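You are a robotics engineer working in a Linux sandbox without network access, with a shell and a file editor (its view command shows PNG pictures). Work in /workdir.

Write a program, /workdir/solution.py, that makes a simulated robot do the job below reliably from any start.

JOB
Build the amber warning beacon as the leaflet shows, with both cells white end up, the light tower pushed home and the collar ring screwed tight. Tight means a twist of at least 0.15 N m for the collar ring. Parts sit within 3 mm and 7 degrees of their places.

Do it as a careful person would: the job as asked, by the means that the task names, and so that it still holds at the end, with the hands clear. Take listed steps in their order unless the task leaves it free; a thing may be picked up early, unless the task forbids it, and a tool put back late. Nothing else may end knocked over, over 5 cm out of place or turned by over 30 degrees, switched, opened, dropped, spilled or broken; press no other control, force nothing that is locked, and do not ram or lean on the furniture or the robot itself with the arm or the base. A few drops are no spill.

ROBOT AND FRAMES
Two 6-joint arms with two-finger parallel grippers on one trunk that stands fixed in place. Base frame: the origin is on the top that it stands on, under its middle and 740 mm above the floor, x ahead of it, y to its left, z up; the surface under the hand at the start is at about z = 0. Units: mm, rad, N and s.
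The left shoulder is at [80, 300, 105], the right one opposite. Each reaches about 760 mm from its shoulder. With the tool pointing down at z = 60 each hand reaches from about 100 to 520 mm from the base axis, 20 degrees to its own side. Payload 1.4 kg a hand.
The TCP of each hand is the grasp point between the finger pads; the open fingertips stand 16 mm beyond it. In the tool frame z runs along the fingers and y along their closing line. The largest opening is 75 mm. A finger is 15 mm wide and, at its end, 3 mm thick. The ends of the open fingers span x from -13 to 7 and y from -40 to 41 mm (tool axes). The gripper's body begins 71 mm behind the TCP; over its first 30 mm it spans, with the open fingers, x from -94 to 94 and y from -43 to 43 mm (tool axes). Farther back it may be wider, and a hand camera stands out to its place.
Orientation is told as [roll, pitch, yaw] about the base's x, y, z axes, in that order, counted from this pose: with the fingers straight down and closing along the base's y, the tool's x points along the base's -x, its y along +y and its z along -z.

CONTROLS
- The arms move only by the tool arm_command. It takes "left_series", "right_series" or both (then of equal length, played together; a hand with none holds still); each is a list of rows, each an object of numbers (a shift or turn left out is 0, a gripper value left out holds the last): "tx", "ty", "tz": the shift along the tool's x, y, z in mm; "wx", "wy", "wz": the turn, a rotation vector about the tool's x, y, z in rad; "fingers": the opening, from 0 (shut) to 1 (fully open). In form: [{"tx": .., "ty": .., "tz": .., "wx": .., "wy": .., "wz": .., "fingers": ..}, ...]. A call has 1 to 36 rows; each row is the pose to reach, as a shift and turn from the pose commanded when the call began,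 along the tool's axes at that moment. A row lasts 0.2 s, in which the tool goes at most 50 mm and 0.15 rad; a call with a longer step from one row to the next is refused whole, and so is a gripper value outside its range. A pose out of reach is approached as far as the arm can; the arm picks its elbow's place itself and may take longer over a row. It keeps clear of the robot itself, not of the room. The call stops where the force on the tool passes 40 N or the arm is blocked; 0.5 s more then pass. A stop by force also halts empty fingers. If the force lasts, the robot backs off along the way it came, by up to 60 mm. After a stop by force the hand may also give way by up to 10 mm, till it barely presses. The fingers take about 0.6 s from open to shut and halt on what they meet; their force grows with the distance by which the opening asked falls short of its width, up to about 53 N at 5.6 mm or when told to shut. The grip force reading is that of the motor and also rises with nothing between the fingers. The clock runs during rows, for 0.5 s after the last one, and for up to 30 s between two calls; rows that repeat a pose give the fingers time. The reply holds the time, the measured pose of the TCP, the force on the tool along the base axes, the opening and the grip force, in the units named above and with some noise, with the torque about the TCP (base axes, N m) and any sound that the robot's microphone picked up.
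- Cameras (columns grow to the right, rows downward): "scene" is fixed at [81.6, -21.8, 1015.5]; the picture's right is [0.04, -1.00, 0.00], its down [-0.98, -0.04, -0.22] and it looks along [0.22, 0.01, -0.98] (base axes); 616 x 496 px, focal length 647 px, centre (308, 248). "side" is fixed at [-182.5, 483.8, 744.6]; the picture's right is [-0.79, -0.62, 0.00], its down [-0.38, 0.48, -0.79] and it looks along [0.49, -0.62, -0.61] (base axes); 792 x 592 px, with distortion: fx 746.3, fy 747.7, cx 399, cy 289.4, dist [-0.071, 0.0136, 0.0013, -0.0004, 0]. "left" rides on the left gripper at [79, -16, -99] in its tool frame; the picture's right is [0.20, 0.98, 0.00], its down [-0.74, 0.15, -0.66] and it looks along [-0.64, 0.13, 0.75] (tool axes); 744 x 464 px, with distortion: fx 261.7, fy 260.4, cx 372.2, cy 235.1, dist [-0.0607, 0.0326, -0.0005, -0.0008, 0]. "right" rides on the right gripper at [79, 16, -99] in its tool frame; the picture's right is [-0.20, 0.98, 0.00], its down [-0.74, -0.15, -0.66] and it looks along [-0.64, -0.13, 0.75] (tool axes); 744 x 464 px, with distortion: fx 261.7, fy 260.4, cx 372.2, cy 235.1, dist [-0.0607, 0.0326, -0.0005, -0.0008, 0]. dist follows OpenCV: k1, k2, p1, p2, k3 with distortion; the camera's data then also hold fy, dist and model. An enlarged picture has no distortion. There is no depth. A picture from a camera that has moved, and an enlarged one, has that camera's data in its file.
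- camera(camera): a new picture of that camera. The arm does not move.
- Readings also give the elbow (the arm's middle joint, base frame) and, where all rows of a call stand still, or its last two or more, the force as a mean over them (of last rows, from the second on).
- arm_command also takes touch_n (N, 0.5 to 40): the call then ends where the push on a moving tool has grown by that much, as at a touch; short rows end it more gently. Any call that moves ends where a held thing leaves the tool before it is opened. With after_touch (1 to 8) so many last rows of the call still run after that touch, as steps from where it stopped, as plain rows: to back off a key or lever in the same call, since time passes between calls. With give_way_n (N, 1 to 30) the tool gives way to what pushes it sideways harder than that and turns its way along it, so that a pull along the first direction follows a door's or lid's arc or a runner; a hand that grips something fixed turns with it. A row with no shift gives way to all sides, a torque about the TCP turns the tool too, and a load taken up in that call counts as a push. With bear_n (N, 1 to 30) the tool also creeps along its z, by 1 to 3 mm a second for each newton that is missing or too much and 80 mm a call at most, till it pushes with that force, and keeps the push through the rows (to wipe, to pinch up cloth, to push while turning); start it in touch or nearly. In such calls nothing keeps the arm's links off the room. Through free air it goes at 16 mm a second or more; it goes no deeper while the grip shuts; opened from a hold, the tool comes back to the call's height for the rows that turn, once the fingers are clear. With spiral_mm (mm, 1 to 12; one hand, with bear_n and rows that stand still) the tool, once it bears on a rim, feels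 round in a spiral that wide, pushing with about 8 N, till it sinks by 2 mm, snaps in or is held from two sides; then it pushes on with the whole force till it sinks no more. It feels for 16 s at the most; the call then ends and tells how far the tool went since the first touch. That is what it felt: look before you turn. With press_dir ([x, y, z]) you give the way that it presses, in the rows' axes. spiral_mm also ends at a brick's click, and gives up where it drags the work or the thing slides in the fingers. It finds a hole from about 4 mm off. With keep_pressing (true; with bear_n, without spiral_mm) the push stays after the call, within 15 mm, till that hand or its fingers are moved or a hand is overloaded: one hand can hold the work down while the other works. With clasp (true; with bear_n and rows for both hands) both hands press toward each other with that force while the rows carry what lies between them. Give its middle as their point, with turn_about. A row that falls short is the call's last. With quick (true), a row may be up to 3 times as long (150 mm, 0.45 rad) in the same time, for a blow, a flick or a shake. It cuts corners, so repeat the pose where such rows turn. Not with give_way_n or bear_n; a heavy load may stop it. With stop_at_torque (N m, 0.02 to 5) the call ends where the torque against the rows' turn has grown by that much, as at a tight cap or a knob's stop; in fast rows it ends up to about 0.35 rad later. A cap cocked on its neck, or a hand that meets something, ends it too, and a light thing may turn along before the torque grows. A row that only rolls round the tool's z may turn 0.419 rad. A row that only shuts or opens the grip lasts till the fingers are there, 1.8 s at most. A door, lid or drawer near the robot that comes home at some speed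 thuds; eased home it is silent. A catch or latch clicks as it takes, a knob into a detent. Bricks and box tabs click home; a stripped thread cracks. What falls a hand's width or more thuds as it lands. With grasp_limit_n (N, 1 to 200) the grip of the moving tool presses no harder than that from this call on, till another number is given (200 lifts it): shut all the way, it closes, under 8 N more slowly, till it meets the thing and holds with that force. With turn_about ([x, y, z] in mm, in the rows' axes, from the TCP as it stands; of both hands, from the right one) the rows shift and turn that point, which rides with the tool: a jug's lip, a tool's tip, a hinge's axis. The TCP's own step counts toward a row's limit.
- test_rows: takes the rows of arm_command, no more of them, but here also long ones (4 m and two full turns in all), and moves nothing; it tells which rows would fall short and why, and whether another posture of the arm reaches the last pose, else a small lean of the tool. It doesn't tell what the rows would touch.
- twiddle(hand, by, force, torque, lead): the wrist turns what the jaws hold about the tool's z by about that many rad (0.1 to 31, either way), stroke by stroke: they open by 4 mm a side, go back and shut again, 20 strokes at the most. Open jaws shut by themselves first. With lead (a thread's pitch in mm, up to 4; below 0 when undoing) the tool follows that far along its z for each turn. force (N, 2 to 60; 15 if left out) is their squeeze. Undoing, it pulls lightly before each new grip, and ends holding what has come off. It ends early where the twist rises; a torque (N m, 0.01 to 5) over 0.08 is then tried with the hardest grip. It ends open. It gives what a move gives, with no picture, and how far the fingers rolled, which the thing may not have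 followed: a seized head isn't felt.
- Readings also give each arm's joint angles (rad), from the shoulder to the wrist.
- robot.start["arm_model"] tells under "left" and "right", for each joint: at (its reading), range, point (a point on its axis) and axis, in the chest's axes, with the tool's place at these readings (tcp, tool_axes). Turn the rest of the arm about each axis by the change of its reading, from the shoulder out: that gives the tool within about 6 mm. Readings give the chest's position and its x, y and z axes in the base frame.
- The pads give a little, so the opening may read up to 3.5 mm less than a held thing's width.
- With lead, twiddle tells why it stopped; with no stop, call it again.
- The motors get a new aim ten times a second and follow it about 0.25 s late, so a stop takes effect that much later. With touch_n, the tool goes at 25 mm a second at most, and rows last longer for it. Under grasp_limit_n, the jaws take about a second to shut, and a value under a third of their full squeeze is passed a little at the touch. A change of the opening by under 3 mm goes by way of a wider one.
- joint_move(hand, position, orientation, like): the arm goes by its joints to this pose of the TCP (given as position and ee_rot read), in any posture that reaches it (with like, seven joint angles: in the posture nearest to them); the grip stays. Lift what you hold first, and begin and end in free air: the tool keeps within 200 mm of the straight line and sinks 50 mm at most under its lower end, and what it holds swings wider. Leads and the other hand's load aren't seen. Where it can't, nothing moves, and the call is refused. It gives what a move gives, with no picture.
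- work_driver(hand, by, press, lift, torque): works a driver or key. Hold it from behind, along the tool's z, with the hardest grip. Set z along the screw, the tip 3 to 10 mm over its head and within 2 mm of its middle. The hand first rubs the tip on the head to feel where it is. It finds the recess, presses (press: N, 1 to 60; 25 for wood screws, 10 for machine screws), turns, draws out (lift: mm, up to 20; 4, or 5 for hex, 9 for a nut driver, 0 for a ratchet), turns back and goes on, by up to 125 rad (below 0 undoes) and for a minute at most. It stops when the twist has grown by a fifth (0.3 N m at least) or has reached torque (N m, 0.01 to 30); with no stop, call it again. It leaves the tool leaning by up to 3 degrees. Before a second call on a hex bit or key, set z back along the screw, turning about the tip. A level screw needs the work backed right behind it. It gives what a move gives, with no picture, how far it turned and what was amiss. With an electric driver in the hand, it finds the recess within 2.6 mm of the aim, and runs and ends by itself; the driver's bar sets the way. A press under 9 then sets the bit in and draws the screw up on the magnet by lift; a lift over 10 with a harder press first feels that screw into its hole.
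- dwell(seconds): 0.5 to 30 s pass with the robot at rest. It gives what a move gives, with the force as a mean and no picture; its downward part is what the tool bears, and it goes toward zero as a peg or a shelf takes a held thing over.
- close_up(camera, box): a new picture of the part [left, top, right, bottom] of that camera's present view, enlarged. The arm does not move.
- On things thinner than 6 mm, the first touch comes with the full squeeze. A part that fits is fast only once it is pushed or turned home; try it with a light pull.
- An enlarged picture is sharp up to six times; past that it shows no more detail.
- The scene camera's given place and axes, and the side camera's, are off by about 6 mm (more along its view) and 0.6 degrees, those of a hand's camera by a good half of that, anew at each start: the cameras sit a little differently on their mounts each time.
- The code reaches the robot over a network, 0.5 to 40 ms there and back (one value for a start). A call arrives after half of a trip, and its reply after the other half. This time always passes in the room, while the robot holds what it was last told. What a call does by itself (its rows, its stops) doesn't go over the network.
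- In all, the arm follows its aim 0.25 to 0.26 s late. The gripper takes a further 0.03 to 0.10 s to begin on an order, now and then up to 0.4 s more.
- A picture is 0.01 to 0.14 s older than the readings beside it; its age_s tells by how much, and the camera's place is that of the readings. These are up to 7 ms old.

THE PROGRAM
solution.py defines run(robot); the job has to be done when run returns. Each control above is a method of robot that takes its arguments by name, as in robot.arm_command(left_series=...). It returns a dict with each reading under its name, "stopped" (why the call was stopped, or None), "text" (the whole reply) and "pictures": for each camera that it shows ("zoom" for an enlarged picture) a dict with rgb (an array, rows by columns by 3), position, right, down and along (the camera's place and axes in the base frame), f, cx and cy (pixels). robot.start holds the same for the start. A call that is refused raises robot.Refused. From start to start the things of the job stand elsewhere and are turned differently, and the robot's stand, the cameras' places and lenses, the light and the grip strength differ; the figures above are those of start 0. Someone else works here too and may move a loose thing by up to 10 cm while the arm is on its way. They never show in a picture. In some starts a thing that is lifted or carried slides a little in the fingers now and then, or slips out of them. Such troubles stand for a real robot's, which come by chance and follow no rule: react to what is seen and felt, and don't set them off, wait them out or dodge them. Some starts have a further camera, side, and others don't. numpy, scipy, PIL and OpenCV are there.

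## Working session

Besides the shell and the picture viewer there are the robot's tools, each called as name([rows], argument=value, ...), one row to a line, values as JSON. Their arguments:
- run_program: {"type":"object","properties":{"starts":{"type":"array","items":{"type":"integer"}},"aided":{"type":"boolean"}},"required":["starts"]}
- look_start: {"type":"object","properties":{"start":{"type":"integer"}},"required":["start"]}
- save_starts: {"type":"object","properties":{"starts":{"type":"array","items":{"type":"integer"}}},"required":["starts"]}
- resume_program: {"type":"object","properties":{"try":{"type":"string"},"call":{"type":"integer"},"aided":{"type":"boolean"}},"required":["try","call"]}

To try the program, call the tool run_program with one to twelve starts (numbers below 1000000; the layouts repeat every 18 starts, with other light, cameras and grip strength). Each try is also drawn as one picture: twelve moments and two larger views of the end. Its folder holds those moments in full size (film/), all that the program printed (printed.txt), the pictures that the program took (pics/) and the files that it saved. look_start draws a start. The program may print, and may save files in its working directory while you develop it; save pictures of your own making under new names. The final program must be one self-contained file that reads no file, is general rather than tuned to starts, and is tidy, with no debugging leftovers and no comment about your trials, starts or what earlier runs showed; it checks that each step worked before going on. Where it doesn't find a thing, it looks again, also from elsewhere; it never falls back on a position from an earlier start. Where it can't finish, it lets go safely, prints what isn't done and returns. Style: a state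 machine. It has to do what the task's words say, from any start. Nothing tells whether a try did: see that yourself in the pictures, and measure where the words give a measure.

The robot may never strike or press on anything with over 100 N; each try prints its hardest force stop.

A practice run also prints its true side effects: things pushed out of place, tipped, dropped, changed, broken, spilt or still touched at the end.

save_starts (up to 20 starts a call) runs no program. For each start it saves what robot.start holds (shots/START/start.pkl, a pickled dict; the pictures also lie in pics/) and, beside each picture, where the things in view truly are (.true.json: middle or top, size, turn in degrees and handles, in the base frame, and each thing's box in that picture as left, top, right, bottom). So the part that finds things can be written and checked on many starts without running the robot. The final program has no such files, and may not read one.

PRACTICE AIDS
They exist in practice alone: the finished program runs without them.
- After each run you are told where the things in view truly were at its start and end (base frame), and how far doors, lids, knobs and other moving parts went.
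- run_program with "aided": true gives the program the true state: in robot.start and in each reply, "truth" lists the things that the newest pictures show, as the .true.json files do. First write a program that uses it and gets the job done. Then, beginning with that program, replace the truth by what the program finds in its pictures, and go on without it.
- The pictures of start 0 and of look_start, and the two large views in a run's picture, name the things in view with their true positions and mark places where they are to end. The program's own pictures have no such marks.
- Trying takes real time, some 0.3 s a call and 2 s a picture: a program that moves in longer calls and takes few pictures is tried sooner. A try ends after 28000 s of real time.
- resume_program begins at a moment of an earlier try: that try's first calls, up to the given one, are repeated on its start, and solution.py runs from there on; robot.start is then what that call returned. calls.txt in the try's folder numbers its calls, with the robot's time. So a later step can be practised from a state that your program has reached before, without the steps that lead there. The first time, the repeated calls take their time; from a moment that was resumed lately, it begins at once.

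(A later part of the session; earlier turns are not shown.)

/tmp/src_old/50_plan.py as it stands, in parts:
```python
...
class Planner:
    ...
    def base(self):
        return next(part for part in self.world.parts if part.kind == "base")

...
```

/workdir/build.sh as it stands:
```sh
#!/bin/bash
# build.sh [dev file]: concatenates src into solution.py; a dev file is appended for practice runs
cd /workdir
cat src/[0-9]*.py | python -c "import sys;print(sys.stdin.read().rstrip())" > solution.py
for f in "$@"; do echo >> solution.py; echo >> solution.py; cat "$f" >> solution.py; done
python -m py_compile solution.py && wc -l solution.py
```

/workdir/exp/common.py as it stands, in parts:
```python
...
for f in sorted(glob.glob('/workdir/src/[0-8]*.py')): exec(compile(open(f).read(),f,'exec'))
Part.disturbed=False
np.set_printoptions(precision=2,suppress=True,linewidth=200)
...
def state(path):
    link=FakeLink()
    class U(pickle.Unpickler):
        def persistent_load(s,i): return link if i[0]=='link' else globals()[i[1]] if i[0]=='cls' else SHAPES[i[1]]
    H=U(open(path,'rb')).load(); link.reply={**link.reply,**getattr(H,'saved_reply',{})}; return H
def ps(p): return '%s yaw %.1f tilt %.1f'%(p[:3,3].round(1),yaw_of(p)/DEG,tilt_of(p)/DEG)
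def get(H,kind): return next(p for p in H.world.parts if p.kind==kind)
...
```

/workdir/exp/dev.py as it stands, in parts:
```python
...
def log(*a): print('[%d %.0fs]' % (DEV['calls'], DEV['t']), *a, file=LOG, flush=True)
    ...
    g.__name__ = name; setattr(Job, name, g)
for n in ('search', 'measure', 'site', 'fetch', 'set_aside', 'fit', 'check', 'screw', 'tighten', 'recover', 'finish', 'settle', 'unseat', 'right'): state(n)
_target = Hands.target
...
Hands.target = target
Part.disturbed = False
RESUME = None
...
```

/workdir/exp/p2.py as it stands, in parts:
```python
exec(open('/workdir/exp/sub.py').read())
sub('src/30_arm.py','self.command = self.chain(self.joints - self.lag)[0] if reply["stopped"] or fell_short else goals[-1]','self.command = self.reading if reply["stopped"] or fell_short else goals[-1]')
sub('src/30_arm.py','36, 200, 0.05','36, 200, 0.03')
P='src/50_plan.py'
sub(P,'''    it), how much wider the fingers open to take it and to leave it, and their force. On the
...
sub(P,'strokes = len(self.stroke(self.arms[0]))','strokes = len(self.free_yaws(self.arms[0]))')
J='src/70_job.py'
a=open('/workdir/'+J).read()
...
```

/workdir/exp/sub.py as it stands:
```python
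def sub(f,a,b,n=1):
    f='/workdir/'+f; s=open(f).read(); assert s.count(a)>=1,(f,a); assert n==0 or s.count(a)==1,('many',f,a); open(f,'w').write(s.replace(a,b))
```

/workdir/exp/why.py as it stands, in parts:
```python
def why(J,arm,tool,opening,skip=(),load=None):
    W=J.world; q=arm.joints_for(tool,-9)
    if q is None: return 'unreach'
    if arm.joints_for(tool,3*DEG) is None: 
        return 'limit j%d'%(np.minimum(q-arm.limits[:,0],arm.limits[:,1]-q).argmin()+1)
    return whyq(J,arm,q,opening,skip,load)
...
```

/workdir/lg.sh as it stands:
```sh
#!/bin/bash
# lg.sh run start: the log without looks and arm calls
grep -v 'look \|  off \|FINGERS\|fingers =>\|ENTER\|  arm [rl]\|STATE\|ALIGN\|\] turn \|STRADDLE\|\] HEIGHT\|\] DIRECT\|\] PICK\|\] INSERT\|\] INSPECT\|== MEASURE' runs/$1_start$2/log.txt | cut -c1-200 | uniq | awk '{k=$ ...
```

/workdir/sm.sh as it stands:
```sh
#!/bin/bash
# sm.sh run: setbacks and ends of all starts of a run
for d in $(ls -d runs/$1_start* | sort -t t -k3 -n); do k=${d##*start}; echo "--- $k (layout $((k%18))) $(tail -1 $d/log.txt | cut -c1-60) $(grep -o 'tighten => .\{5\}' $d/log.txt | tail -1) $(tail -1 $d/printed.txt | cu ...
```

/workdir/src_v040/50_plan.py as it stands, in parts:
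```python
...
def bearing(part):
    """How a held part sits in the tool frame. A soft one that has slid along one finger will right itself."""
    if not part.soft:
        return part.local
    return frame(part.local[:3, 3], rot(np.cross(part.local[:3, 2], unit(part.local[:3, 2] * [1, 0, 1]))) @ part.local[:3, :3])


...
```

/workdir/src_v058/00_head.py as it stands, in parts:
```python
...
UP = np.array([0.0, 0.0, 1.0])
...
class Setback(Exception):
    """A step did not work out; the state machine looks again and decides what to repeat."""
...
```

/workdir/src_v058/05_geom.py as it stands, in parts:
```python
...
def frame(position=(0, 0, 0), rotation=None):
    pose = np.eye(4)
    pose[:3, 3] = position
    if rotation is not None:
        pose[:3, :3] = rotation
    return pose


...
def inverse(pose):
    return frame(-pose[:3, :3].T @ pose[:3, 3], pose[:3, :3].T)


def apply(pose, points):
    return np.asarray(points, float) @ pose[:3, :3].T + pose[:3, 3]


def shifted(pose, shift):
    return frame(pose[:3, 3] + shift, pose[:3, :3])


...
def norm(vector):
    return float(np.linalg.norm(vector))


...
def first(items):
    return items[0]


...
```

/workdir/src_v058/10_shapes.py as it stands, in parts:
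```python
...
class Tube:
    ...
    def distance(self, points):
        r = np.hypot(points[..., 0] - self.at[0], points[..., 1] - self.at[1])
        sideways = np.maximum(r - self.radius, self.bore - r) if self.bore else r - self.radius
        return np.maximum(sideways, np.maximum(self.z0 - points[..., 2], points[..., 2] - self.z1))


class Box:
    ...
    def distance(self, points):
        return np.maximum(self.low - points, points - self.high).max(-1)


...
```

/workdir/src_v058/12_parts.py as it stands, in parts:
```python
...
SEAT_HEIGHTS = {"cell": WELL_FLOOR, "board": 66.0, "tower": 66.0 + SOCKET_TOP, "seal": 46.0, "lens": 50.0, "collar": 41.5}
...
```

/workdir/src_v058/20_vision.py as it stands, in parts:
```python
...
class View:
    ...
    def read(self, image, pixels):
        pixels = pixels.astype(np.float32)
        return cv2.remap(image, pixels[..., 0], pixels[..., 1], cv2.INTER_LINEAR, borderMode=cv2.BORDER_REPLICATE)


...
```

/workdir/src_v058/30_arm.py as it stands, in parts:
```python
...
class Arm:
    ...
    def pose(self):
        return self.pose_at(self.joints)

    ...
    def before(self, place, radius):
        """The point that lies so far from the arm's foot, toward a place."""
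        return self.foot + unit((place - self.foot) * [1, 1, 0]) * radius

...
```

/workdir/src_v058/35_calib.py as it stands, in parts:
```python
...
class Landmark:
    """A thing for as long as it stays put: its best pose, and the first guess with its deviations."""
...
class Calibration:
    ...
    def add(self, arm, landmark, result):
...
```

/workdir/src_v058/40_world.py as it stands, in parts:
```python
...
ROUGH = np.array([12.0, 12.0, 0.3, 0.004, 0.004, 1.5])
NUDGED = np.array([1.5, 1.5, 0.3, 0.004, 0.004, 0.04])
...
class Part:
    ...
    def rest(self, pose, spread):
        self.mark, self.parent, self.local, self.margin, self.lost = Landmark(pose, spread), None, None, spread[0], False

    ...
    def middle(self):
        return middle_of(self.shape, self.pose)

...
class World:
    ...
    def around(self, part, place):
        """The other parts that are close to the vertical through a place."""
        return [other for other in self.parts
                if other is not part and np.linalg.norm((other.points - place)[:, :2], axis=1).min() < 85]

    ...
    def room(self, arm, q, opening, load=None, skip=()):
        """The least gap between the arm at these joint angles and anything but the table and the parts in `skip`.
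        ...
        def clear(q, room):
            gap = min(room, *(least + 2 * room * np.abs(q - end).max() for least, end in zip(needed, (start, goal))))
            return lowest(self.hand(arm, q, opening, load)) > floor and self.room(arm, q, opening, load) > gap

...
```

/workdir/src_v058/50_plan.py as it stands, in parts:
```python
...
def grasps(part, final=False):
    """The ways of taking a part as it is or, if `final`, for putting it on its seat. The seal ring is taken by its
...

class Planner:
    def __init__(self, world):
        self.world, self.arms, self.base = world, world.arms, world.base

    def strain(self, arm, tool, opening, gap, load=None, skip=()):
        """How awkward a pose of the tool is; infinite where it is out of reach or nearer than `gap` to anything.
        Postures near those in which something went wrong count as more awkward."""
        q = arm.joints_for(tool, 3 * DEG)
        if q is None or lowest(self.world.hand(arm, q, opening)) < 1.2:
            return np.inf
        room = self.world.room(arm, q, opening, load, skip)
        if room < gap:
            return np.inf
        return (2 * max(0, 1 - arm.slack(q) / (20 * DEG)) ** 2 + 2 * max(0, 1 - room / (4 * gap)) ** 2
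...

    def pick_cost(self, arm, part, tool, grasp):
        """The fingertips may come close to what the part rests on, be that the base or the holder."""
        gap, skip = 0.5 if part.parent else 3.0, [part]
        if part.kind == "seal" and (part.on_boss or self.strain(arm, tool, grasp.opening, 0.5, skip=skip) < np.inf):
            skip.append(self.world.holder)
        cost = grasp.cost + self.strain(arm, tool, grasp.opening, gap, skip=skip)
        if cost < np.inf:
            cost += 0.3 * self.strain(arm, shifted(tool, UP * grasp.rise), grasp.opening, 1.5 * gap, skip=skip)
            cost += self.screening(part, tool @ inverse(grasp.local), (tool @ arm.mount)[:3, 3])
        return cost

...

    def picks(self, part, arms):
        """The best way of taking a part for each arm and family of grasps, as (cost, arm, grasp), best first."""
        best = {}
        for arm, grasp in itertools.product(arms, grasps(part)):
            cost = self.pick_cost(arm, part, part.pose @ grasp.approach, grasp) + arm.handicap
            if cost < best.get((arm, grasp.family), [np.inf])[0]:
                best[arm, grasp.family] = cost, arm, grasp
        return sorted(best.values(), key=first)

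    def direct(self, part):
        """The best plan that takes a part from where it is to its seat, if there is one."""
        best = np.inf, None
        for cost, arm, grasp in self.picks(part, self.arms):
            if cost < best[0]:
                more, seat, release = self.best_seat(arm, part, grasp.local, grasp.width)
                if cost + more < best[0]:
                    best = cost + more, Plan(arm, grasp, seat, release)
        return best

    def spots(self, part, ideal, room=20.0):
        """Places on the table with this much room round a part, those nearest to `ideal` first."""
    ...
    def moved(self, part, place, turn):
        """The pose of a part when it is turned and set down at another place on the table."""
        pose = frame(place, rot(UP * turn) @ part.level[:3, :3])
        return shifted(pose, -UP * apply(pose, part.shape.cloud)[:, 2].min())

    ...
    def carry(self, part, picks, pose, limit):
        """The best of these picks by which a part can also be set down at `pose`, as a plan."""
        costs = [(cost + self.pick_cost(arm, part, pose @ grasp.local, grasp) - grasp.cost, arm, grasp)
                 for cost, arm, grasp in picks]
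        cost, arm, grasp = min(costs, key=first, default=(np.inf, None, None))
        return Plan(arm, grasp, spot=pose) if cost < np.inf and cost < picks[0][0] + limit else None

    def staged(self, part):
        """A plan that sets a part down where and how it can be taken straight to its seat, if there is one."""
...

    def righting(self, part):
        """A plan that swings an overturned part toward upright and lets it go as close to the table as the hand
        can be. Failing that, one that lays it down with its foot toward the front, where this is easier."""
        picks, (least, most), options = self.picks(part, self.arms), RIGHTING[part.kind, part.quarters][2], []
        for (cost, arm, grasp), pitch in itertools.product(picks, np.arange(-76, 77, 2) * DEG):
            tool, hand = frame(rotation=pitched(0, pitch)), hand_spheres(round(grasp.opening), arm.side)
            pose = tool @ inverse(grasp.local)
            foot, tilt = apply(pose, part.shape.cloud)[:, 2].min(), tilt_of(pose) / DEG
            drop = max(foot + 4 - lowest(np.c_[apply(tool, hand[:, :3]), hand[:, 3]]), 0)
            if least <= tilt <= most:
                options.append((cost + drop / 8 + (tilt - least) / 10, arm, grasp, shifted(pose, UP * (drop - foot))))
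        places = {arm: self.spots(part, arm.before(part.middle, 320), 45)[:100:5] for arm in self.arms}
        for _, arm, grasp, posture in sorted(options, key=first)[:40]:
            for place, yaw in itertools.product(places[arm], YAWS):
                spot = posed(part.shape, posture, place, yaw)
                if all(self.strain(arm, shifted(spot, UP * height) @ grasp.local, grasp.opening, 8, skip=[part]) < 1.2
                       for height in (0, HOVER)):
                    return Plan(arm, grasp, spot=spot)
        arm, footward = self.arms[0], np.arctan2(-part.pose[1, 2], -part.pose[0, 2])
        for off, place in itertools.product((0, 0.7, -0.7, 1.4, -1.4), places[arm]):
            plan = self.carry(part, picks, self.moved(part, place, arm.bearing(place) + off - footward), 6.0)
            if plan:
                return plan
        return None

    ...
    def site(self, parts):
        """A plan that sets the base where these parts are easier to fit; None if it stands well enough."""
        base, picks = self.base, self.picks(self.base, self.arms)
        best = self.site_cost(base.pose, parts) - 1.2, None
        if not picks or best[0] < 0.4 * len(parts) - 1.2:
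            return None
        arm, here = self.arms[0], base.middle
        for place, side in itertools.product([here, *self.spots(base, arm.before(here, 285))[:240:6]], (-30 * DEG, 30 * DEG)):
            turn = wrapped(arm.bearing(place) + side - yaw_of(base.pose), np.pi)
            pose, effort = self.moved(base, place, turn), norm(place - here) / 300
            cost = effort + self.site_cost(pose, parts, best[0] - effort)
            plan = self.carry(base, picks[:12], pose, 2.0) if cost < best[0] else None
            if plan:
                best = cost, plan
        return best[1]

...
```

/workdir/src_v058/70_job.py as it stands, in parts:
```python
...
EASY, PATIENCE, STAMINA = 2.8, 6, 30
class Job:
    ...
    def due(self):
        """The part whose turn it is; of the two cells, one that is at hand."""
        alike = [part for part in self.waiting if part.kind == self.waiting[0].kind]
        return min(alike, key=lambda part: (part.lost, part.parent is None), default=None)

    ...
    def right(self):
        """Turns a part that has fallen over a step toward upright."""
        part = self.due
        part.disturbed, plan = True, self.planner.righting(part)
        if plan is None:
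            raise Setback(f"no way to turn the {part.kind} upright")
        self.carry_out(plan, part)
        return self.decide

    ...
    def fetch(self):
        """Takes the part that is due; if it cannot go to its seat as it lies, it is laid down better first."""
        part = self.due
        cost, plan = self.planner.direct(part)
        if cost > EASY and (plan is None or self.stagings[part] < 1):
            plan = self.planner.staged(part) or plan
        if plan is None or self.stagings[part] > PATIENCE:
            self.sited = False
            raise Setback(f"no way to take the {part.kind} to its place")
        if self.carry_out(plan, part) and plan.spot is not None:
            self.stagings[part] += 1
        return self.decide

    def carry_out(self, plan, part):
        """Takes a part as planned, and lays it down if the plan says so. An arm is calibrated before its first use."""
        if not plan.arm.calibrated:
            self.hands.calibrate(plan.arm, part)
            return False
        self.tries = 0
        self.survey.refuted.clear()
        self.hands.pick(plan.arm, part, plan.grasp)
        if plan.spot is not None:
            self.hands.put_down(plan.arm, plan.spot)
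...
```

```bash
cd /workdir && cat > exp/mc.py <<'E'
exec(open('/workdir/exp/common.py').read()); exec(open('/workdir/exp/why.py').read())
import re
def cases(run,n,kinds,seed=0):
    for d in sorted(glob.glob(f'runs/{run}_start*')):
        L=open(d+'/log.txt').read(); seen=set(); rng=np.random.default_rng(int(d.split('start')[1])+seed)
        for call,tag,kind in re.findall(r'STATE (\d+) (fetch|unseat)\n.*== \w+ (\w+)',L):
            path=f'{d}/state_{call}.pkl'; J=state(path)
            for a in J.world.arms: a.__dict__.setdefault('trail',[a.idle]); a.__dict__.setdefault('fell_short',False)
            key=(kind,len(J.waiting))
            if key in seen or kind not in kinds or J.due.parent or J.holding: continue
            seen.add(key); part=J.due; W=J.world; p0=part.pose
            for k in range(n):
                for _ in range(50):
                    a=rng.uniform(0,2*np.pi); pose=shifted(p0,rng.uniform(55,90)*np.array([np.cos(a),np.sin(a),0]))
                    pts=apply(pose,part.shape.cloud); c=pts.mean(0)
                    gap=min(float(t.shape.distance(apply(inverse(t.pose),pts)).min()) for t in W.fixtures+W.obstacles+W.parts if t is not part and not getattr(t,'lost',False))
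                    if gap>6 and c[0]>60 and min(norm((c-a.foot)[:2]) for a in W.arms)>120 and 95<norm(c[:2]): break
                part.rest(pose,NUDGED); part.margin=0; part.disturbed=True
                yield d,call,J,part
if __name__=='__main__':
    tot=collections.Counter(); bad=collections.Counter()
    for d,call,J,part in cases(sys.argv[1],int(sys.argv[2]),sys.argv[3].split(',')):
        P=J.planner; W=J.world; tot[part.kind]+=1
        if P.direct(part)[1] or P.staged(part): continue
        bad[part.kind]+=1
        picks=P.picks(part,W.arms); free=[]
        for o in W.around(part,part.middle):
            if o.parent is None:
                m=o.mark; o.mark=Landmark(frame(-1000*UP),ROUGH); 
                if P.picks(part,W.arms): free.append(o.kind)
                o.mark=m
        print(d[5:],call,part.kind,ps(part.pose),'r',[round(norm((part.middle-a.foot)[:2])) for a in W.arms],'picks',len(picks),'freed by',free,flush=True)
    print(dict(tot),dict(bad))
E
(OMP_NUM_THREADS=1 timeout 560 python exp/mc.py 046 6 cell,board,tower,lens,collar > /tmp/mc1.txt 2>&1 &  OMP_NUM_THREADS=1 timeout 560 python exp/mc.py 058 6 cell,board,tower,lens,collar > /tmp/mc2.txt 2>&1; wait); cat /tmp/mc1.txt /tmp/mc2.txt | cut -c1-170
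```

```text
046_start173 99 cell [496.7  13.9   7.5] yaw 67.9 tilt 90.0 r [545, 535] picks 0 freed by []
046_start176 365 collar [ 322.5 -418.8    0. ] yaw -10.5 tilt 0.1 r [288, 765] picks 0 freed by []
046_start179 173 tower [ 424.3 -135.9    6.7] yaw 6.9 tilt 90.0 r [397, 575] picks 0 freed by []
{'cell': 144, 'board': 72, 'tower': 72, 'lens': 72, 'collar': 66} {'cell': 1, 'collar': 1, 'tower': 1}
058_start184 75 cell [ 383.3 -330.1   -0. ] yaw 0.6 tilt 0.0 r [325, 708] picks 0 freed by ['collar']
058_start190 209 tower [ 285.  -394.3    6.6] yaw -160.7 tilt 90.0 r [239, 722] picks 0 freed by ['base', 'lens']
058_start193 164 tower [  93.3 -161.1    6.7] yaw 21.2 tilt 90.0 r [137, 470] picks 0 freed by []
058_start193 164 tower [  68.8 -152.     6.7] yaw 21.2 tilt 90.0 r [141, 459] picks 0 freed by []
{'cell': 144, 'board': 72, 'tower': 72, 'lens': 66, 'collar': 66} {'cell': 1, 'tower': 3}
```

```bash
cd /workdir && cat > exp/o3.py <<'E'
exec(open('/workdir/exp/common.py').read()); exec(open('/workdir/exp/why.py').read())
C=[('046_start173',99,(496.7,13.9)),('046_start176',365,(322.5,-418.8)),('046_start179',173,(424.3,-135.9)),('058_start193',164,(93.3,-161.1)),('058_start193',164,(68.8,-152))]
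for d,call,xy in C:
    J=state(f'runs/{d}/state_{call}.pkl'); t=J.due; W=J.world; p=t.pose.copy(); p[:2,3]=xy; t.rest(p,NUDGED); t.margin=0
    print('==',d,t.kind,[(p.kind,*p.middle[:2].round()) for p in W.around(t,t.middle)])
    c=collections.Counter()
    for arm in W.arms:
      for g in grasps(t):
        w=why(J,arm,t.pose@g.approach,g.opening,[t]); w2=why(J,arm,shifted(t.pose@g.approach,UP*g.rise),g.opening,[t])
        c[arm.side[0],w.split()[0] if not w.startswith('limit') else w]+=1
        if w[0] not in 'ul' or w.startswith(('lens','leaf','low')):
            if float(w.split()[1])>-4: print('   ',arm.side,g.family,w,'|',w2)
    print(c)
E
OMP_NUM_THREADS=1 python exp/o3.py | cut -c1-220 | awk 'NR<70'
```

```text
== 046_start173 cell []
    right (0, 24) leaflet -2 holder 21 | leaflet 8 lens 45
    right (0, 30) leaflet -1 holder 9 | leaflet 9 holder 36
    right (0, 35) leaflet -1 holder -1 | leaflet 9 holder 26
    right (1, -35) leaflet -1 holder 21 | leaflet 9 lens 45
    right (1, -35) leaflet 3 holder 21 | leaflet 13 lens 34
    right (1, -30) leaflet 3 lens 30 | leaflet 13 lens 35
    right (1, -35) leaflet 2 lens 17 | leaflet 12 lens 28
    right (1, -30) leaflet 0 lens 20 | leaflet 10 lens 32
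    left (1, -35) leaflet -1 holder 21 | leaflet 9 seal 35
    left (1, -35) leaflet 3 holder 21 | leaflet 13 lens 34
    left (1, -30) leaflet 3 lens 30 | leaflet 13 lens 35
    left (1, -35) leaflet 2 lens 17 | leaflet 12 lens 28
    left (1, -30) leaflet 0 lens 20 | leaflet 10 lens 32
Counter({('r', 'unreach'): 89, ('l', 'unreach'): 71, ('l', 'limit j6'): 24, ('l', 'leaflet'): 15, ('r', 'leaflet'): 12, ('r', 'limit j6'): 9})
== 046_start176 collar []
Counter({('l', 'unreach'): 120, ('r', 'wall'): 76, ('r', 'limit j6'): 44})
== 046_start179 tower []
Counter({('r', 'leaflet'): 86, ('l', 'unreach'): 86, ('r', 'limit j6'): 19, ('l', 'limit j6'): 15, ('l', 'leaflet'): 9, ('r', 'limit j4'): 4, ('r', 'unreach'): 1})
== 058_start193 tower []
    right (0, 12) lens -1 own 6 | own 6 footR 12
    right (0, 12) own -0 lens 1 | own 1 footR 7
    right (0, 0) footR 10 own 10 | wall 0 own 10
    right (0, 12) lens 1 pole 2 | pole 2 own 16
    right (1, 24) footR 1 own 5 | own 5 footR 10
    right (1, 30) footR 1 own 5 | own 5 footR 10
    right (1, 35) footR 1 own 5 | own 5 footR 10
    right (0, 12) own -2 lens 1 | own -0 footR 7
    right (0, 0) wall 2 footR 5 | wall -8 footR 19
    right (0, 12) pole 1 footR 6 | pole 1 footR 19
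    right (1, 12) wall 1 footR 1 | wall -5 footR 19
    right (1, 24) footR 2 collar 20 | footR 19 own 20
    right (1, 30) footR 1 collar 16 | footR 19 own 20
    right (1, 35) footR 2 collar 12 | footR 19 own 20
    left (1, -24) other 2 pole 4 | pole 4 other 5
    left (1, -24) lens -0 other 6 | other 9 pole 14
    left (1, -30) pole -1 footR 10 | pole -1 other 14
    left (1, -24) lens -0 other 10 | other 13 pole 22
Counter({('l', 'unreach'): 44, ('r', 'limit j6'): 37, ('l', 'limit j6'): 36, ('r', 'wall'): 31, ('l', 'other'): 18, ('r', 'own'): 17, ('r', 'pole'): 10, ('r', 'lens'): 8, ('r', 'footR'): 7, ('l', 'pole'): 6, ('l', 'lens'
== 058_start193 tower []
    right (0, 12) pole -1 lens 1 | pole -1 own 3
    right (0, 0) own -0 footR 5 | own -0 footR 5
    right (0, 12) lens 1 own 6 | own 7 footR 13
    right (0, 0) footR 13 wall 13 | wall 3 pole 16
    right (1, 24) footR 2 own 11 | wall 3 own 10
    right (1, 30) footR 2 own 11 | own 10 footR 14
    right (1, 35) footR -0 own 10 | own 10 footR 14
    left (1, -24) lens -0 pole 4 | pole 4 other 13
Counter({('r', 'limit j6'): 42, ('l', 'limit j6'): 40, ('l', 'unreach'): 38, ('r', 'wall'): 30, ('l', 'other'): 17, ('r', 'pole'): 16, ('r', 'own'): 14, ('l', 'pole'): 12, ('r', 'lens'): 4, ('r', 'footR'): 4, ('l', 'lens
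```

```bash
cd /workdir && cat > exp/p1.py <<'E'
exec(open('/workdir/exp/sub.py').read())
sub('src/50_plan.py','''    def pick_cost(self, arm, part, tool, grasp):
        """The fingertips may come close to what the part rests on, be that the base or the holder."""
        gap, skip = 0.5 if part.parent else 3.0, [part]
''','''    def pick_cost(self, arm, part, tool, grasp, gap=3.0):
        """The fingertips may come close to what the part rests on, be that the base or the holder."""
        gap, skip = 0.5 if part.parent else gap, [part]
''')
sub('src/50_plan.py','''        """The best way of taking a part for each arm and family of grasps, as (cost, arm, grasp), best first."""
        best = {}
        for arm, grasp in itertools.product(arms, grasps(part)):
            cost = self.pick_cost(arm, part, part.pose @ grasp.approach, grasp) + arm.handicap
            if cost < best.get((arm, grasp.family), [np.inf])[0]:
                best[arm, grasp.family] = cost, arm, grasp
        return sorted(best.values(), key=first)
''','''        """The best way of taking a part for each arm and family of grasps, as (cost, arm, grasp), best first. The
        hand is let pass closely by other things only if there is no other way."""
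        best = {}
        for gap in (3.0, 1.0):
            for arm, grasp in itertools.product(self.arms, grasps(part)):
                cost = self.pick_cost(arm, part, part.pose @ grasp.approach, grasp, gap) + arm.handicap
                if cost < best.get((arm, grasp.family), [np.inf])[0]:
                    best[arm, grasp.family] = cost, arm, grasp
            if best:
                break
        return sorted(best.values(), key=first)
''')
s=open('src/50_plan.py').read().replace('def picks(self, part, arms)','def picks(self, part)').replace('self.picks(part, self.arms)','self.picks(part)').replace('self.picks(self.base, self.arms)','self.picks(self.base)'); open('src/50_plan.py','w').write(s)
sub('src/50_plan.py','''    def righting(self, part):
''','''    def clearing(self, part):
        """The nearest loose part that can be moved away from this one, with the plan for it; None if there is none."""
        loose = [other for other in self.world.around(part, part.middle)
                 if other.kind in SEAT_HEIGHTS and not (other.parent or other.lost or other.on_boss)]
        for other in sorted(loose, key=lambda other: norm(other.middle - part.middle)):
            picks = self.picks(other)[:4]
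            for limit, (_, arm, _) in itertools.product((1.0, 4.0), picks[:1]):
                for place in self.spots(other, arm.before(other.middle, 300), 30)[:300:3]:
                    if min(norm(place - thing.middle) for thing in (part, self.base)) > 130:
                        pose = self.moved(other, place, arm.bearing(place) - arm.bearing(other.middle))
                        plan = self.carry(other, picks, pose, limit)
                        if plan:
                            return other, plan
        return None

    def righting(self, part):
''')
sub('src/70_job.py','''        if plan is None:
            raise Setback(f"no way to turn the {part.kind} upright")
''','''        if plan is None:
            return self.make_room
''')
sub('src/70_job.py','''        if plan is None:
            self.sited = False
            raise Setback(f"no way to take the {part.kind} off its boss")
''','''        if plan is None:
            return self.make_room
''')
sub('src/70_job.py','''        if plan is None or self.stagings[part] > PATIENCE:
            self.sited = False
            raise Setback(f"no way to take the {part.kind} to its place")
        if self.carry_out(plan, part) and plan.spot is not None:
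            self.stagings[part] += 1
        return self.decide
''','''        if plan is None or self.stagings[part] > PATIENCE:
            return self.make_room
        if self.carry_out(plan, part) and plan.spot is not None:
            self.stagings[part] += 1
        return self.decide

    def make_room(self):
        """The part that is due cannot be taken. A loose part is moved out of the way, or else the base."""
        clearing = self.planner.clearing(self.due)
        if clearing is None:
            self.sited = False
            raise Setback(f"no way to take the {self.due.kind} to its place")
        neighbour, plan = clearing
        self.carry_out(plan, neighbour)
        return self.decide
''')
E
python exp/p1.py && grep -n "picks(" src/*.py exp/dry.py | cut -c1-150
sed -i 's/P.picks(part,W.arms)/P.picks(part)/g' exp/mc.py
sed -i "s/'unseat', 'right'): state(n)/'unseat', 'right', 'make_room'): state(n)/" exp/dev.py
cat > exp/o4.py <<'E'
exec(open('/workdir/exp/common.py').read()); exec(open('/workdir/exp/why.py').read())
C=[('058_start187',184,None),('058_start184',75,(383.3,-330.1)),('058_start190',209,(285,-394.3)),('046_start173',99,(496.7,13.9)),('046_start176',365,(322.5,-418.8)),('046_start179',173,(424.3,-135.9)),('058_start193',164,(93.3,-161.1)),('058_start193',164,(68.8,-152))]
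for d,call,xy in C:
    J=state(f'runs/{d}/state_{call}.pkl'); t=J.due; W=J.world; P=J.planner
    if xy: p=t.pose.copy(); p[:2,3]=xy; t.rest(p,NUDGED); t.margin=0
    print('==',d,t.kind)
    for k in range(3):
        t0=time.time(); c,pl=P.direct(t); st=None if pl else P.staged(t)
        if pl or st: print('   ok',round(c,1),bool(st), (pl or st).arm.side,(pl or st).grasp.family); break
        r=P.clearing(t); print('   clear',r and (r[0].kind,ps(r[0].pose),ps(r[1].spot)),'%.1fs'%(time.time()-t0))
        if not r: break
        r[0].rest(r[1].spot,NUDGED); r[0].margin=0
E
OMP_NUM_THREADS=1 python exp/o4.py; cat exp/r1.py
```

```text
src/50_plan.py:169:    def picks(self, part):
src/50_plan.py:185:        for cost, arm, grasp in self.picks(part):
src/50_plan.py:228:        finals, picks = self.finals(part, 0.3), self.picks(part)[:4]
src/50_plan.py:245:            picks = self.picks(other)[:4]
src/50_plan.py:258:        picks, (least, most), options = self.picks(part), RIGHTING[part.kind, part.quarters][2], []
src/50_plan.py:282:        holder, picks = self.world.holder, self.picks(part)[:30]
src/50_plan.py:344:        base, picks = self.base, self.picks(self.base)
== 058_start187 tower
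   ok inf True right (0, 35)
== 058_start184 cell
   ok 2.7 False right 0
== 058_start190 tower
   ok inf True right (0, -24)
== 046_start173 cell
   ok inf True right (1, -30)
== 046_start176 collar
   clear None 1.2s
== 046_start179 tower
   clear None 1.4s
== 058_start193 tower
   ok 6.8 False right (1, 35)
== 058_start193 tower
   ok 6.9 False right (1, 30)
RESUME='/workdir/runs/036_start146/state_308.pkl'
Hands.pinched=49.0
_dec=Job.decide
def decide(self):
    if self.world.part('seal').fitted: shot(self.hands.link,'end',self.base.pose[:3,3]+[0,0,50],cams=('scene',)); return None
    return _dec(self)
Job.decide=decide
```

```bash
cd /workdir && cat > exp/p2.py <<'E'
exec(open('/workdir/exp/sub.py').read())
sub('src/50_plan.py','''    def pick_cost(self, arm, part, tool, grasp, gap=3.0):
        """The fingertips may come close to what the part rests on, be that the base or the holder."""
        gap, skip = 0.5 if part.parent else gap, [part]
''','''    def pick_cost(self, arm, part, tool, grasp):
        """The fingertips may come close to what the part rests on, be that the base or the holder."""
        gap, skip = 0.5 if part.parent else 1.0 if part in self.cramped else 3.0, [part]
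''')
sub('src/50_plan.py','''        """The best way of taking a part for each arm and family of grasps, as (cost, arm, grasp), best first. The
        hand is let pass closely by other things only if there is no other way."""
        best = {}
        for gap in (3.0, 1.0):
            for arm, grasp in itertools.product(self.arms, grasps(part)):
                cost = self.pick_cost(arm, part, part.pose @ grasp.approach, grasp, gap) + arm.handicap
                if cost < best.get((arm, grasp.family), [np.inf])[0]:
                    best[arm, grasp.family] = cost, arm, grasp
            if best:
                break
''','''        """The best way of taking a part for each arm and family of grasps, as (cost, arm, grasp), best first."""
        best = {}
        for arm, grasp in itertools.product(self.arms, grasps(part)):
            cost = self.pick_cost(arm, part, part.pose @ grasp.approach, grasp) + arm.handicap
            if cost < best.get((arm, grasp.family), [np.inf])[0]:
                best[arm, grasp.family] = cost, arm, grasp
''')
sub('src/50_plan.py','''class Planner:
    def __init__(self, world):
        self.world, self.arms, self.base = world, world.arms, world.base
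''','''class Planner:
    """Chooses grasps and places. To take a part that is `cramped`, the hand may pass more closely by other things."""

    def __init__(self, world):
        self.world, self.arms, self.base, self.cramped = world, world.arms, world.base, set()
''')
sub('src/70_job.py','''        """The part that is due cannot be taken. A loose part is moved out of the way, or else the base."""
        clearing = self.planner.clearing(self.due)
        if clearing is None:
            self.sited = False
''','''        """The part that is due cannot be taken. A loose part is moved out of its way; if there is none, the base is
        sited anew, and the hand makes do with less room."""
        clearing = self.planner.clearing(self.due)
        if clearing is None:
            self.sited = False
            self.planner.cramped.add(self.due)
''')
E
python exp/p2.py
sed -i 's/^Part.disturbed=False/Part.disturbed=False; Planner.cramped=set()/' exp/common.py
sed -i 's/^Part.disturbed = False/Part.disturbed = False; Planner.cramped = set()/' exp/dev.py
sed -i 's/        if not r: break/        if not r: P.cramped={t}; continue/' exp/o4.py
OMP_NUM_THREADS=1 python exp/o4.py
cat > exp/r1.py <<'E'
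RESUME='/workdir/runs/058_start187/state_184.pkl'
E
./build.sh exp/dev.py exp/r1.py; sed -n 183,186p runs/058_start187/calls.txt | cut -c1-200
```

```text
== 058_start187 tower
   clear ('lens', '[ 206.9 -265.6    0. ] yaw -1.2 tilt 0.0', '[ 400. -225.    0.] yaw -2.0 tilt 0.0') 1.2s
   ok inf True right (0, 30)
== 058_start184 cell
   clear ('collar', '[ 388.9 -331.8   -0.1] yaw -1.5 tilt 0.0', '[ 400. -195.    0.] yaw 21.2 tilt 0.0') 1.6s
   ok 1.7 False right -12
== 058_start190 tower
   clear ('lens', '[ 301.7 -309.6   -0. ] yaw -3.9 tilt 0.0', '[ 415. -345.    0.] yaw -8.9 tilt 0.0') 1.3s
   ok 5.7 False right (1, 35)
== 046_start173 cell
   clear None 1.0s
   ok inf True right (1, -30)
== 046_start176 collar
   clear None 0.5s
   clear None 0.7s
   clear None 0.5s
== 046_start179 tower
   clear None 0.6s
   clear None 0.8s
   clear None 0.8s
== 058_start193 tower
   clear None 0.6s
   ok 6.8 False right (1, 35)
== 058_start193 tower
   clear None 0.8s
   ok 6.9 False right (1, 30)
2707 solution.py
183 310.5 s arm_command
184 310.6 s close_up
185 346.3 s arm_command
```

resume_program(try="058_start187", call=184, aided=true)

```text
start 187: the program ran to its end; ended at 346 s after 1 calls; force stops 0; side effects: none; picture: runs/059_start187/film.png
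truly, at the start (base frame, mm): beacon base middle [420.0, -118.0, 37.0], turned -35.0 degrees; blue cell middle [96.0, 18.0, 14.0], turned -34.0 degrees; blue cell middle [225.0, -133.0, 14.0], turned 63.0 degrees; round flasher board middle [321.0, -121.0, 6.0], turned -158.0 degrees; seal ring middle [170.0, -31.0, 27.0], turned 101.0 degrees; amber lens middle [203.0, -269.0, 31.0], turned -96.0 degrees; light tower middle [269.0, -338.0, 7.0], turned -91.0 degrees; collar ring middle [291.0, -274.0, 10.0], turned -41.0 degrees; flasher board middle [416.0, 264.0, 21.0], turned -90.0 degrees; flasher board middle [372.0, 264.0, 21.0], turned -90.0 degrees; red lens middle [388.0, 360.0, 22.0], turned -94.0 degrees; parts holder middle [393.0, 240.0, 10.0], turned -90.0 degrees; flasher board middle [416.0, 216.0, 21.0], turned -90.0 degrees; flasher board middle [372.0, 216.0, 21.0], turned -90.0 degrees; speaker middle [273.0, 240.0, 9.0], turned 90.0 degrees; light bar base middle [273.0, 405.0, 16.0], turned -90.0 degrees
truly, at the end (base frame, mm): beacon base middle [262.0, -199.0, 37.0], turned -124.0 degrees; blue cell middle [267.0, -192.0, 52.0], turned -62.0 degrees; blue cell middle [256.0, -207.0, 52.0], turned 5.0 degrees; round flasher board middle [262.0, -199.0, 72.0], turned 57.0 degrees; seal ring middle [170.0, -31.0, 27.0], turned 101.0 degrees; amber lens middle [203.0, -269.0, 31.0], turned -96.0 degrees; light tower middle [193.0, -315.0, 7.0], turned -90.0 degrees; collar ring middle [291.0, -274.0, 10.0], turned -41.0 degrees; light bar base middle [273.0, 405.0, 16.0], turned -90.0 degrees; parts holder middle [208.0, -24.0, 15.0], turned -79.0 degrees; speaker middle [273.0, 240.0, 9.0], turned 90.0 degrees; red lens middle [388.0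, 360.0, 22.0], turned -94.0 degrees; flasher board middle [372.0, 264.0, 21.0], turned -90.0 degrees; flasher board middle [372.0, 216.0, 21.0], turned -90.0 degrees; flasher board middle [416.0, 264.0, 21.0], turned -90.0 degrees; parts holder middle [393.0, 240.0, 10.0], turned -90.0 degrees
Not done: fitting the tower, fitting the seal, fitting the lens, fitting the collar, tightening the collar
```

```bash
cd /workdir && ./sm.sh 059; ./lg.sh 059 187 | head -40; echo; ./lg.sh 058 189 | sed -n '/FETCH seal/,/FIT seal/p' | head -50
```

```text
--- 187 (layout 7) [185 346s] END cpu 36  Not done: fitting the tower, fitting the seal, fitting the lens, fitti
[184 0s] == SITE tower
[184 0s] SITE 
[184 0s] site => None cpu 34.5
[184 0s] == FINISH tower
[185 346s] END cpu 36

[243 322s] == FETCH seal
[243 322s] direct => (np.float64(2.07), ('right', [1, 0], 'skew 0', 22, False)) cpu 1.5
[246 330s] !! SETBACK fetch the seal is not where it was expected | must_see:1932 < surround:1972 < pick:1986 < g:2606
[246 330s] == RECOVER seal
[250 338s] == FETCH seal
[250 338s] direct => (np.float64(3.16), ('right', [-1, -35], 'skew 0', 28, False)) cpu 0.5
[250 338s] STAGED seal
[250 338s] staged => ('right', [-1, -35], 'skew 0', 0.0, '[265. -75.   0.] yaw 14.8 tilt 0.0') cpu 1.6
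[253 344s] !! SETBACK fetch the seal is not where it was expected | must_see:1932 < surround:1972 < pick:1986 < g:2606
[253 344s] == RECOVER seal
[257 353s] == FETCH seal
[257 353s] direct => (np.float64(7.98), ('right', [1, -35], 'skew 0', 28, False)) cpu 0.4
[257 353s] STAGED seal
[257 353s] staged => ('right', [1, -35], 'skew 0', 0.0, '[265. -75.   0.] yaw -0.9 tilt 0.0') cpu 1.4
[260 360s] !! SETBACK fetch the seal is not where it was expected | must_see:1932 < surround:1972 < pick:1986 < g:2606
[260 360s] == RECOVER seal
[264 367s] == FETCH seal
[264 367s] direct => (np.float64(8.73), ('left', [-1, -35], 'skew 0', 28, False)) cpu 0.3
[264 367s] STAGED seal
[264 367s] staged => ('left', [-1, -35], 'skew 0', 0.0, '[265. -75.   0.] yaw -12.8 tilt 0.0') cpu 1.6
[264 367s] CALIBRATE left seal
[274 391s] == FETCH seal
[274 391s] direct => (np.float64(3.3), ('left', [1, -35], 'skew 0', 28, False)) cpu 0.5
[274 391s] STAGED seal
[274 391s] staged => ('left', [-1, -35], 'skew 0', 0.0, '[265. -75.   0.] yaw 16.0 tilt 0.0') cpu 1.1
[287 404s] PUT_DOWN left 
[297 424s] == FETCH seal
[297 424s] direct => (np.float64(0.73), ('right', [-1, 0], 'skew 0', 22, False)) cpu 3.3
[312 442s] == FIT seal
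```

```bash
cd /workdir && cat > exp/r1.py <<'E'
RESUME='/workdir/runs/058_start187/state_184.pkl'
_undump=undump
def undump(p,l):
    J=_undump(p,l); J.setbacks.clear(); J.visits.clear(); J.sited=True; return J
E
./build.sh exp/dev.py exp/r1.py; awk -F'[][ ]' '$2>=240 && $2<=262' runs/058_start189/log.txt | grep 'look' | cut -c1-200; ls runs/058_start189/my | sed -n '/^24[0-9]\|^25[0-9]\|^260/p'
```

```text
2710 solution.py
[243 322s] look seal q 0.15 n 19 moved [21.44 22.7  -0.19] [-0.  -0.1  0. ] sd [12.3 12.1  1.5] -> [379.1  71.2  24.8] yaw 0.0 tilt 0.1
[243 322s] look seal q 0.00 n 0 moved [0. 0. 0.] [0. 0. 0.] sd [12.3 12.1  1.5] -> [357.7  48.5   0. ] yaw 0.0 tilt 0.0
[243 322s] look seal q 0.20 n 24 moved [25.25 33.11 -0.21] [-0.  -0.1 -0. ] sd [12.3 12.1  1.5] -> [382.9  81.6  15.8] yaw -0.0 tilt 0.1
[243 322s] look seal q 0.67 n 40 moved [-1.95  4.82 -9.04] [ 19.8 -37.8   0.3] sd [6. 6. 7.] -> [377.1  76.   15.8] yaw 0.3 tilt 42.8
[245 330s] look seal q 0.04 n 4 moved [-7.67 -3.7  -0.54] [-0.3  1.   0.2] sd [2.  3.2 3.1] -> [369.5  72.3  15.2] yaw 0.4 tilt 41.7
[245 330s] look seal q 0.20 n 19 moved [-9.27 -9.9  -0.23] [-1.4 10.9 -1.3] sd [4. 4. 4.] -> [360.2  62.4  15. ] yaw -2.3 tilt 31.6
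[246 330s] look seal q 0.14 n 13 moved [-13.33 -13.92  -0.85] [ 0.6 -0.7  0.2] sd [5.4 5.9 3.2] -> [363.8  62.1  14.9] yaw 0.4 tilt 43.6
[246 330s] look seal q 0.23 n 21 moved [-5.63  3.34 -0.83] [-13.4   0.3  -1. ] sd [4. 4. 4.] -> [358.2  65.4  14.1] yaw 4.0 tilt 38.6
[248 335s] look seal q 0.12 n 20 moved [ 24.98 -28.32  -0.06] [ 0.  0. -0.] sd [12.3 12.1  1.5] -> [401.1  47.1  24.9] yaw 0.3 tilt 0.0
[248 335s] look seal q 0.54 n 13 moved [-0.63 -8.78 -0.  ] [ 0.  0. -0.] sd [12.3 12.1  1.5] -> [375.5  66.7  -0. ] yaw 0.3 tilt 0.0
[248 335s] look seal q 0.14 n 25 moved [  5.11 -15.89   0.21] [0. 0. 0.] sd [12.3 12.1  1.5] -> [381.2  59.6  16.2] yaw 0.3 tilt 0.0
[248 335s] look seal q 0.35 n 50 moved [22.54 -1.11  4.45] [-1.1 29.7 -2.7] sd [6. 6. 7.] -> [398.   65.6   4.4] yaw -2.4 tilt 29.7
[250 338s] look seal q 0.11 n 20 moved [-15.12 -18.26  -0.11] [ 0. -0. -0.] sd [12.6 12.4  1.6] -> [361.   57.2  24.9] yaw 0.3 tilt 0.0
[250 338s] look seal q 0.28 n 24 moved [ 27.3  -12.88  -0.3 ] [0.1 0.  0. ] sd [12.6 12.4  1.6] -> [403.4  62.6  -0.3] yaw 0.3 tilt 0.1
[250 338s] look seal q 0.12 n 21 moved [  0.07 -12.77   0.03] [ 0. -0.  0.] sd [12.6 12.4  1.6] -> [376.2  62.7  16. ] yaw 0.3 tilt 0.0
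[250 338s] look seal q 0.62 n 108 moved [12.19 -4.36  2.65] [ 2.  27.7 -0.4] sd [6. 6. 7.] -> [415.6  58.2   2.3] yaw -0.2 tilt 27.8
[252 344s] look seal q 0.05 n 7 moved [-10.17  -0.29  -0.84] [ 0.1  0.1 -0.1] sd [3.5 1.9 2.5] -> [405.4  57.9   1.5] yaw -0.2 tilt 27.9
[252 344s] look seal q 0.38 n 58 moved [-7.73 -2.95  4.57] [ 1.5  7.1 -0.4] sd [4. 4. 4.] -> [397.7  55.    6.1] yaw -0.4 tilt 35.1
[253 344s] look seal q 0.27 n 33 moved [-16.7   -1.14   0.96] [ 0.4  0.7 -0.2] sd [6.1 5.4 2.7] -> [398.9  57.1   3.3] yaw -0.2 tilt 28.5
[253 344s] look seal q 0.37 n 60 moved [-1.52 -0.7   3.32] [-3.5  6.8 -5. ] sd [4. 4. 4.] -> [397.4  56.4   6.6] yaw -6.4 tilt 34.9
[255 350s] look seal q 0.12 n 21 moved [-38.21  -5.21  -0.16] [-0.  0. -0.] sd [12.2 12.1  1.5] -> [378.2  52.9  24.8] yaw -0.2 tilt 0.0
[255 350s] look seal q 0.22 n 20 moved [-23.47  12.2    0.17] [0. 0. 0.] sd [12.2 12.1  1.5] -> [392.9  70.3   0.2] yaw -0.2 tilt 0.0
[255 350s] look seal q 0.13 n 23 moved [-10.89  -7.16   0.4 ] [0. 0. 0.] sd [12.2 12.1  1.5] -> [405.5  51.   16.4] yaw -0.2 tilt 0.1
[255 350s] look seal q 0.31 n 38 moved [ 5.75 -3.53  1.76] [ 2.8 30.5 -0.6] sd [6. 6. 7.] -> [398.7  66.8   1.9] yaw -0.7 tilt 30.7
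[257 353s] look seal q 0.06 n 11 moved [6.73 0.   0.31] [-0.  0. -0.] sd [12.5 12.4  1.6] -> [423.1  58.1  25.3] yaw -0.2 tilt 0.0
[257 353s] look seal q 0.19 n 15 moved [-19.03   4.88   0.09] [-0. -0.  0.] sd [12.5 12.4  1.6] -> [397.4  63.    0.1] yaw -0.2 tilt 0.0
[257 353s] look seal q 0.08 n 14 moved [-43.63   7.06   0.65] [-0.1 -0.1 -0. ] sd [12.5 12.4  1.6] -> [372.8  65.2  16.6] yaw -0.2 tilt 0.1
[257 353s] look seal q 0.72 n 125 moved [ 27.02 -13.4   -5.98] [ 3.3 33.8 -0.7] sd [6. 6. 7.] -> [424.4  49.6  -5.9] yaw -0.9 tilt 34.0
[259 360s] look seal q 0.03 n 6 moved [ 1.92 -7.64 -0.13] [ 0. -0. -0.] sd [3.9 4.  2.9] -> [426.3  42.   -6. ] yaw -0.9 tilt 34.0
[259 360s] look seal q 0.07 n 12 moved [-4.76  1.84  1.62] [-11.9  14.   -0.1] sd [4. 4. 4.] -> [421.5  43.8  -4.4] yaw -5.2 tilt 48.3
[260 360s] look seal q 0.07 n 10 moved [-17.54   8.14  -0.25] [-0.8  0.1  0.5] sd [6.3 6.4 3. ] -> [406.8  57.8  -6.1] yaw -0.6 tilt 34.0
[260 360s] look seal q 0.32 n 49 moved [-0.51 11.75 -1.25] [-0.7  9.2  0.4] sd [4. 4. 4.] -> [406.3  69.5  -7.4] yaw -0.6 tilt 43.1
[262 363s] look seal q 0.06 n 11 moved [-33.68   2.18   0.  ] [ 0. -0. -0.] sd [12.2 12.1  1.5] -> [391.7  51.7  25. ] yaw -0.9 tilt 0.0
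[262 363s] look seal q 0.17 n 15 moved [-34.17  21.73   0.11] [ 0.  0. -0.] sd [12.2 12.1  1.5] -> [391.2  71.2   0.1] yaw -0.9 tilt 0.0
[262 363s] look seal q 0.07 n 12 moved [-38.65   9.02  -0.3 ] [-0.1  0.  -0. ] sd [12.2 12.1  1.5] -> [386.7  58.5  15.7] yaw -0.9 tilt 0.1
[262 363s] look seal q 0.32 n 40 moved [11.01  4.73 -5.55] [ 0.4 33.3 -0.1] sd [6. 6. 7.] -> [402.2  76.   -5.4] yaw -1.0 tilt 33.3
243_seal.jpg
245_seal.jpg
246_seal.jpg
248_seal.jpg
250_seal.jpg
252_seal.jpg
253_seal.jpg
255_seal.jpg
257_seal.jpg
259_seal.jpg
260_seal.jpg
```

resume_program(try="058_start187", call=184, aided=true)

```text
start 187: the program ran to its end; ended at 779 s after 358 calls; force stops 0; side effects: none; picture: runs/060_start187/film.png
truly, at the start (base frame, mm): beacon base middle [420.0, -118.0, 37.0], turned -35.0 degrees; blue cell middle [96.0, 18.0, 14.0], turned -34.0 degrees; blue cell middle [225.0, -133.0, 14.0], turned 63.0 degrees; round flasher board middle [321.0, -121.0, 6.0], turned -158.0 degrees; seal ring middle [170.0, -31.0, 27.0], turned 101.0 degrees; amber lens middle [203.0, -269.0, 31.0], turned -96.0 degrees; light tower middle [269.0, -338.0, 7.0], turned -91.0 degrees; collar ring middle [291.0, -274.0, 10.0], turned -41.0 degrees; flasher board middle [416.0, 264.0, 21.0], turned -90.0 degrees; flasher board middle [372.0, 264.0, 21.0], turned -90.0 degrees; red lens middle [388.0, 360.0, 22.0], turned -94.0 degrees; parts holder middle [393.0, 240.0, 10.0], turned -90.0 degrees; flasher board middle [416.0, 216.0, 21.0], turned -90.0 degrees; flasher board middle [372.0, 216.0, 21.0], turned -90.0 degrees; speaker middle [273.0, 240.0, 9.0], turned 90.0 degrees; light bar base middle [273.0, 405.0, 16.0], turned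 -90.0 degrees
truly, at the end (base frame, mm): beacon base middle [258.0, -202.0, 37.0], turned 114.0 degrees; blue cell middle [261.0, -210.0, 52.0], turned 175.0 degrees; round flasher board middle [258.0, -202.0, 72.0], turned -66.0 degrees; seal ring middle [258.0, -202.0, 48.0], turned -57.0 degrees; amber lens middle [258.0, -202.0, 81.0], turned 158.0 degrees; collar ring middle [258.0, -202.0, 46.0], turned -133.0 degrees; light bar base middle [273.0, 405.0, 16.0], turned -90.0 degrees; parts holder middle [208.0, -24.0, 15.0], turned -79.0 degrees; speaker middle [273.0, 240.0, 9.0], turned 90.0 degrees; red lens middle [388.0, 360.0, 22.0], turned -94.0 degrees; flasher board middle [372.0, 264.0, 21.0], turned -90.0 degrees; flasher board middle [372.0, 216.0, 21.0], turned -90.0 degrees; flasher board middle [416.0, 264.0, 21.0], turned -90.0 degrees; parts holder middle [393.0, 240.0, 10.0], turned -90.0 degrees; flasher board middle [416.0, 216.0, 21.0], turned -90.0 degrees; leaflet middle [606.0, -212.0, 133.0], turned -95.0 degrees
The beacon is built.
```

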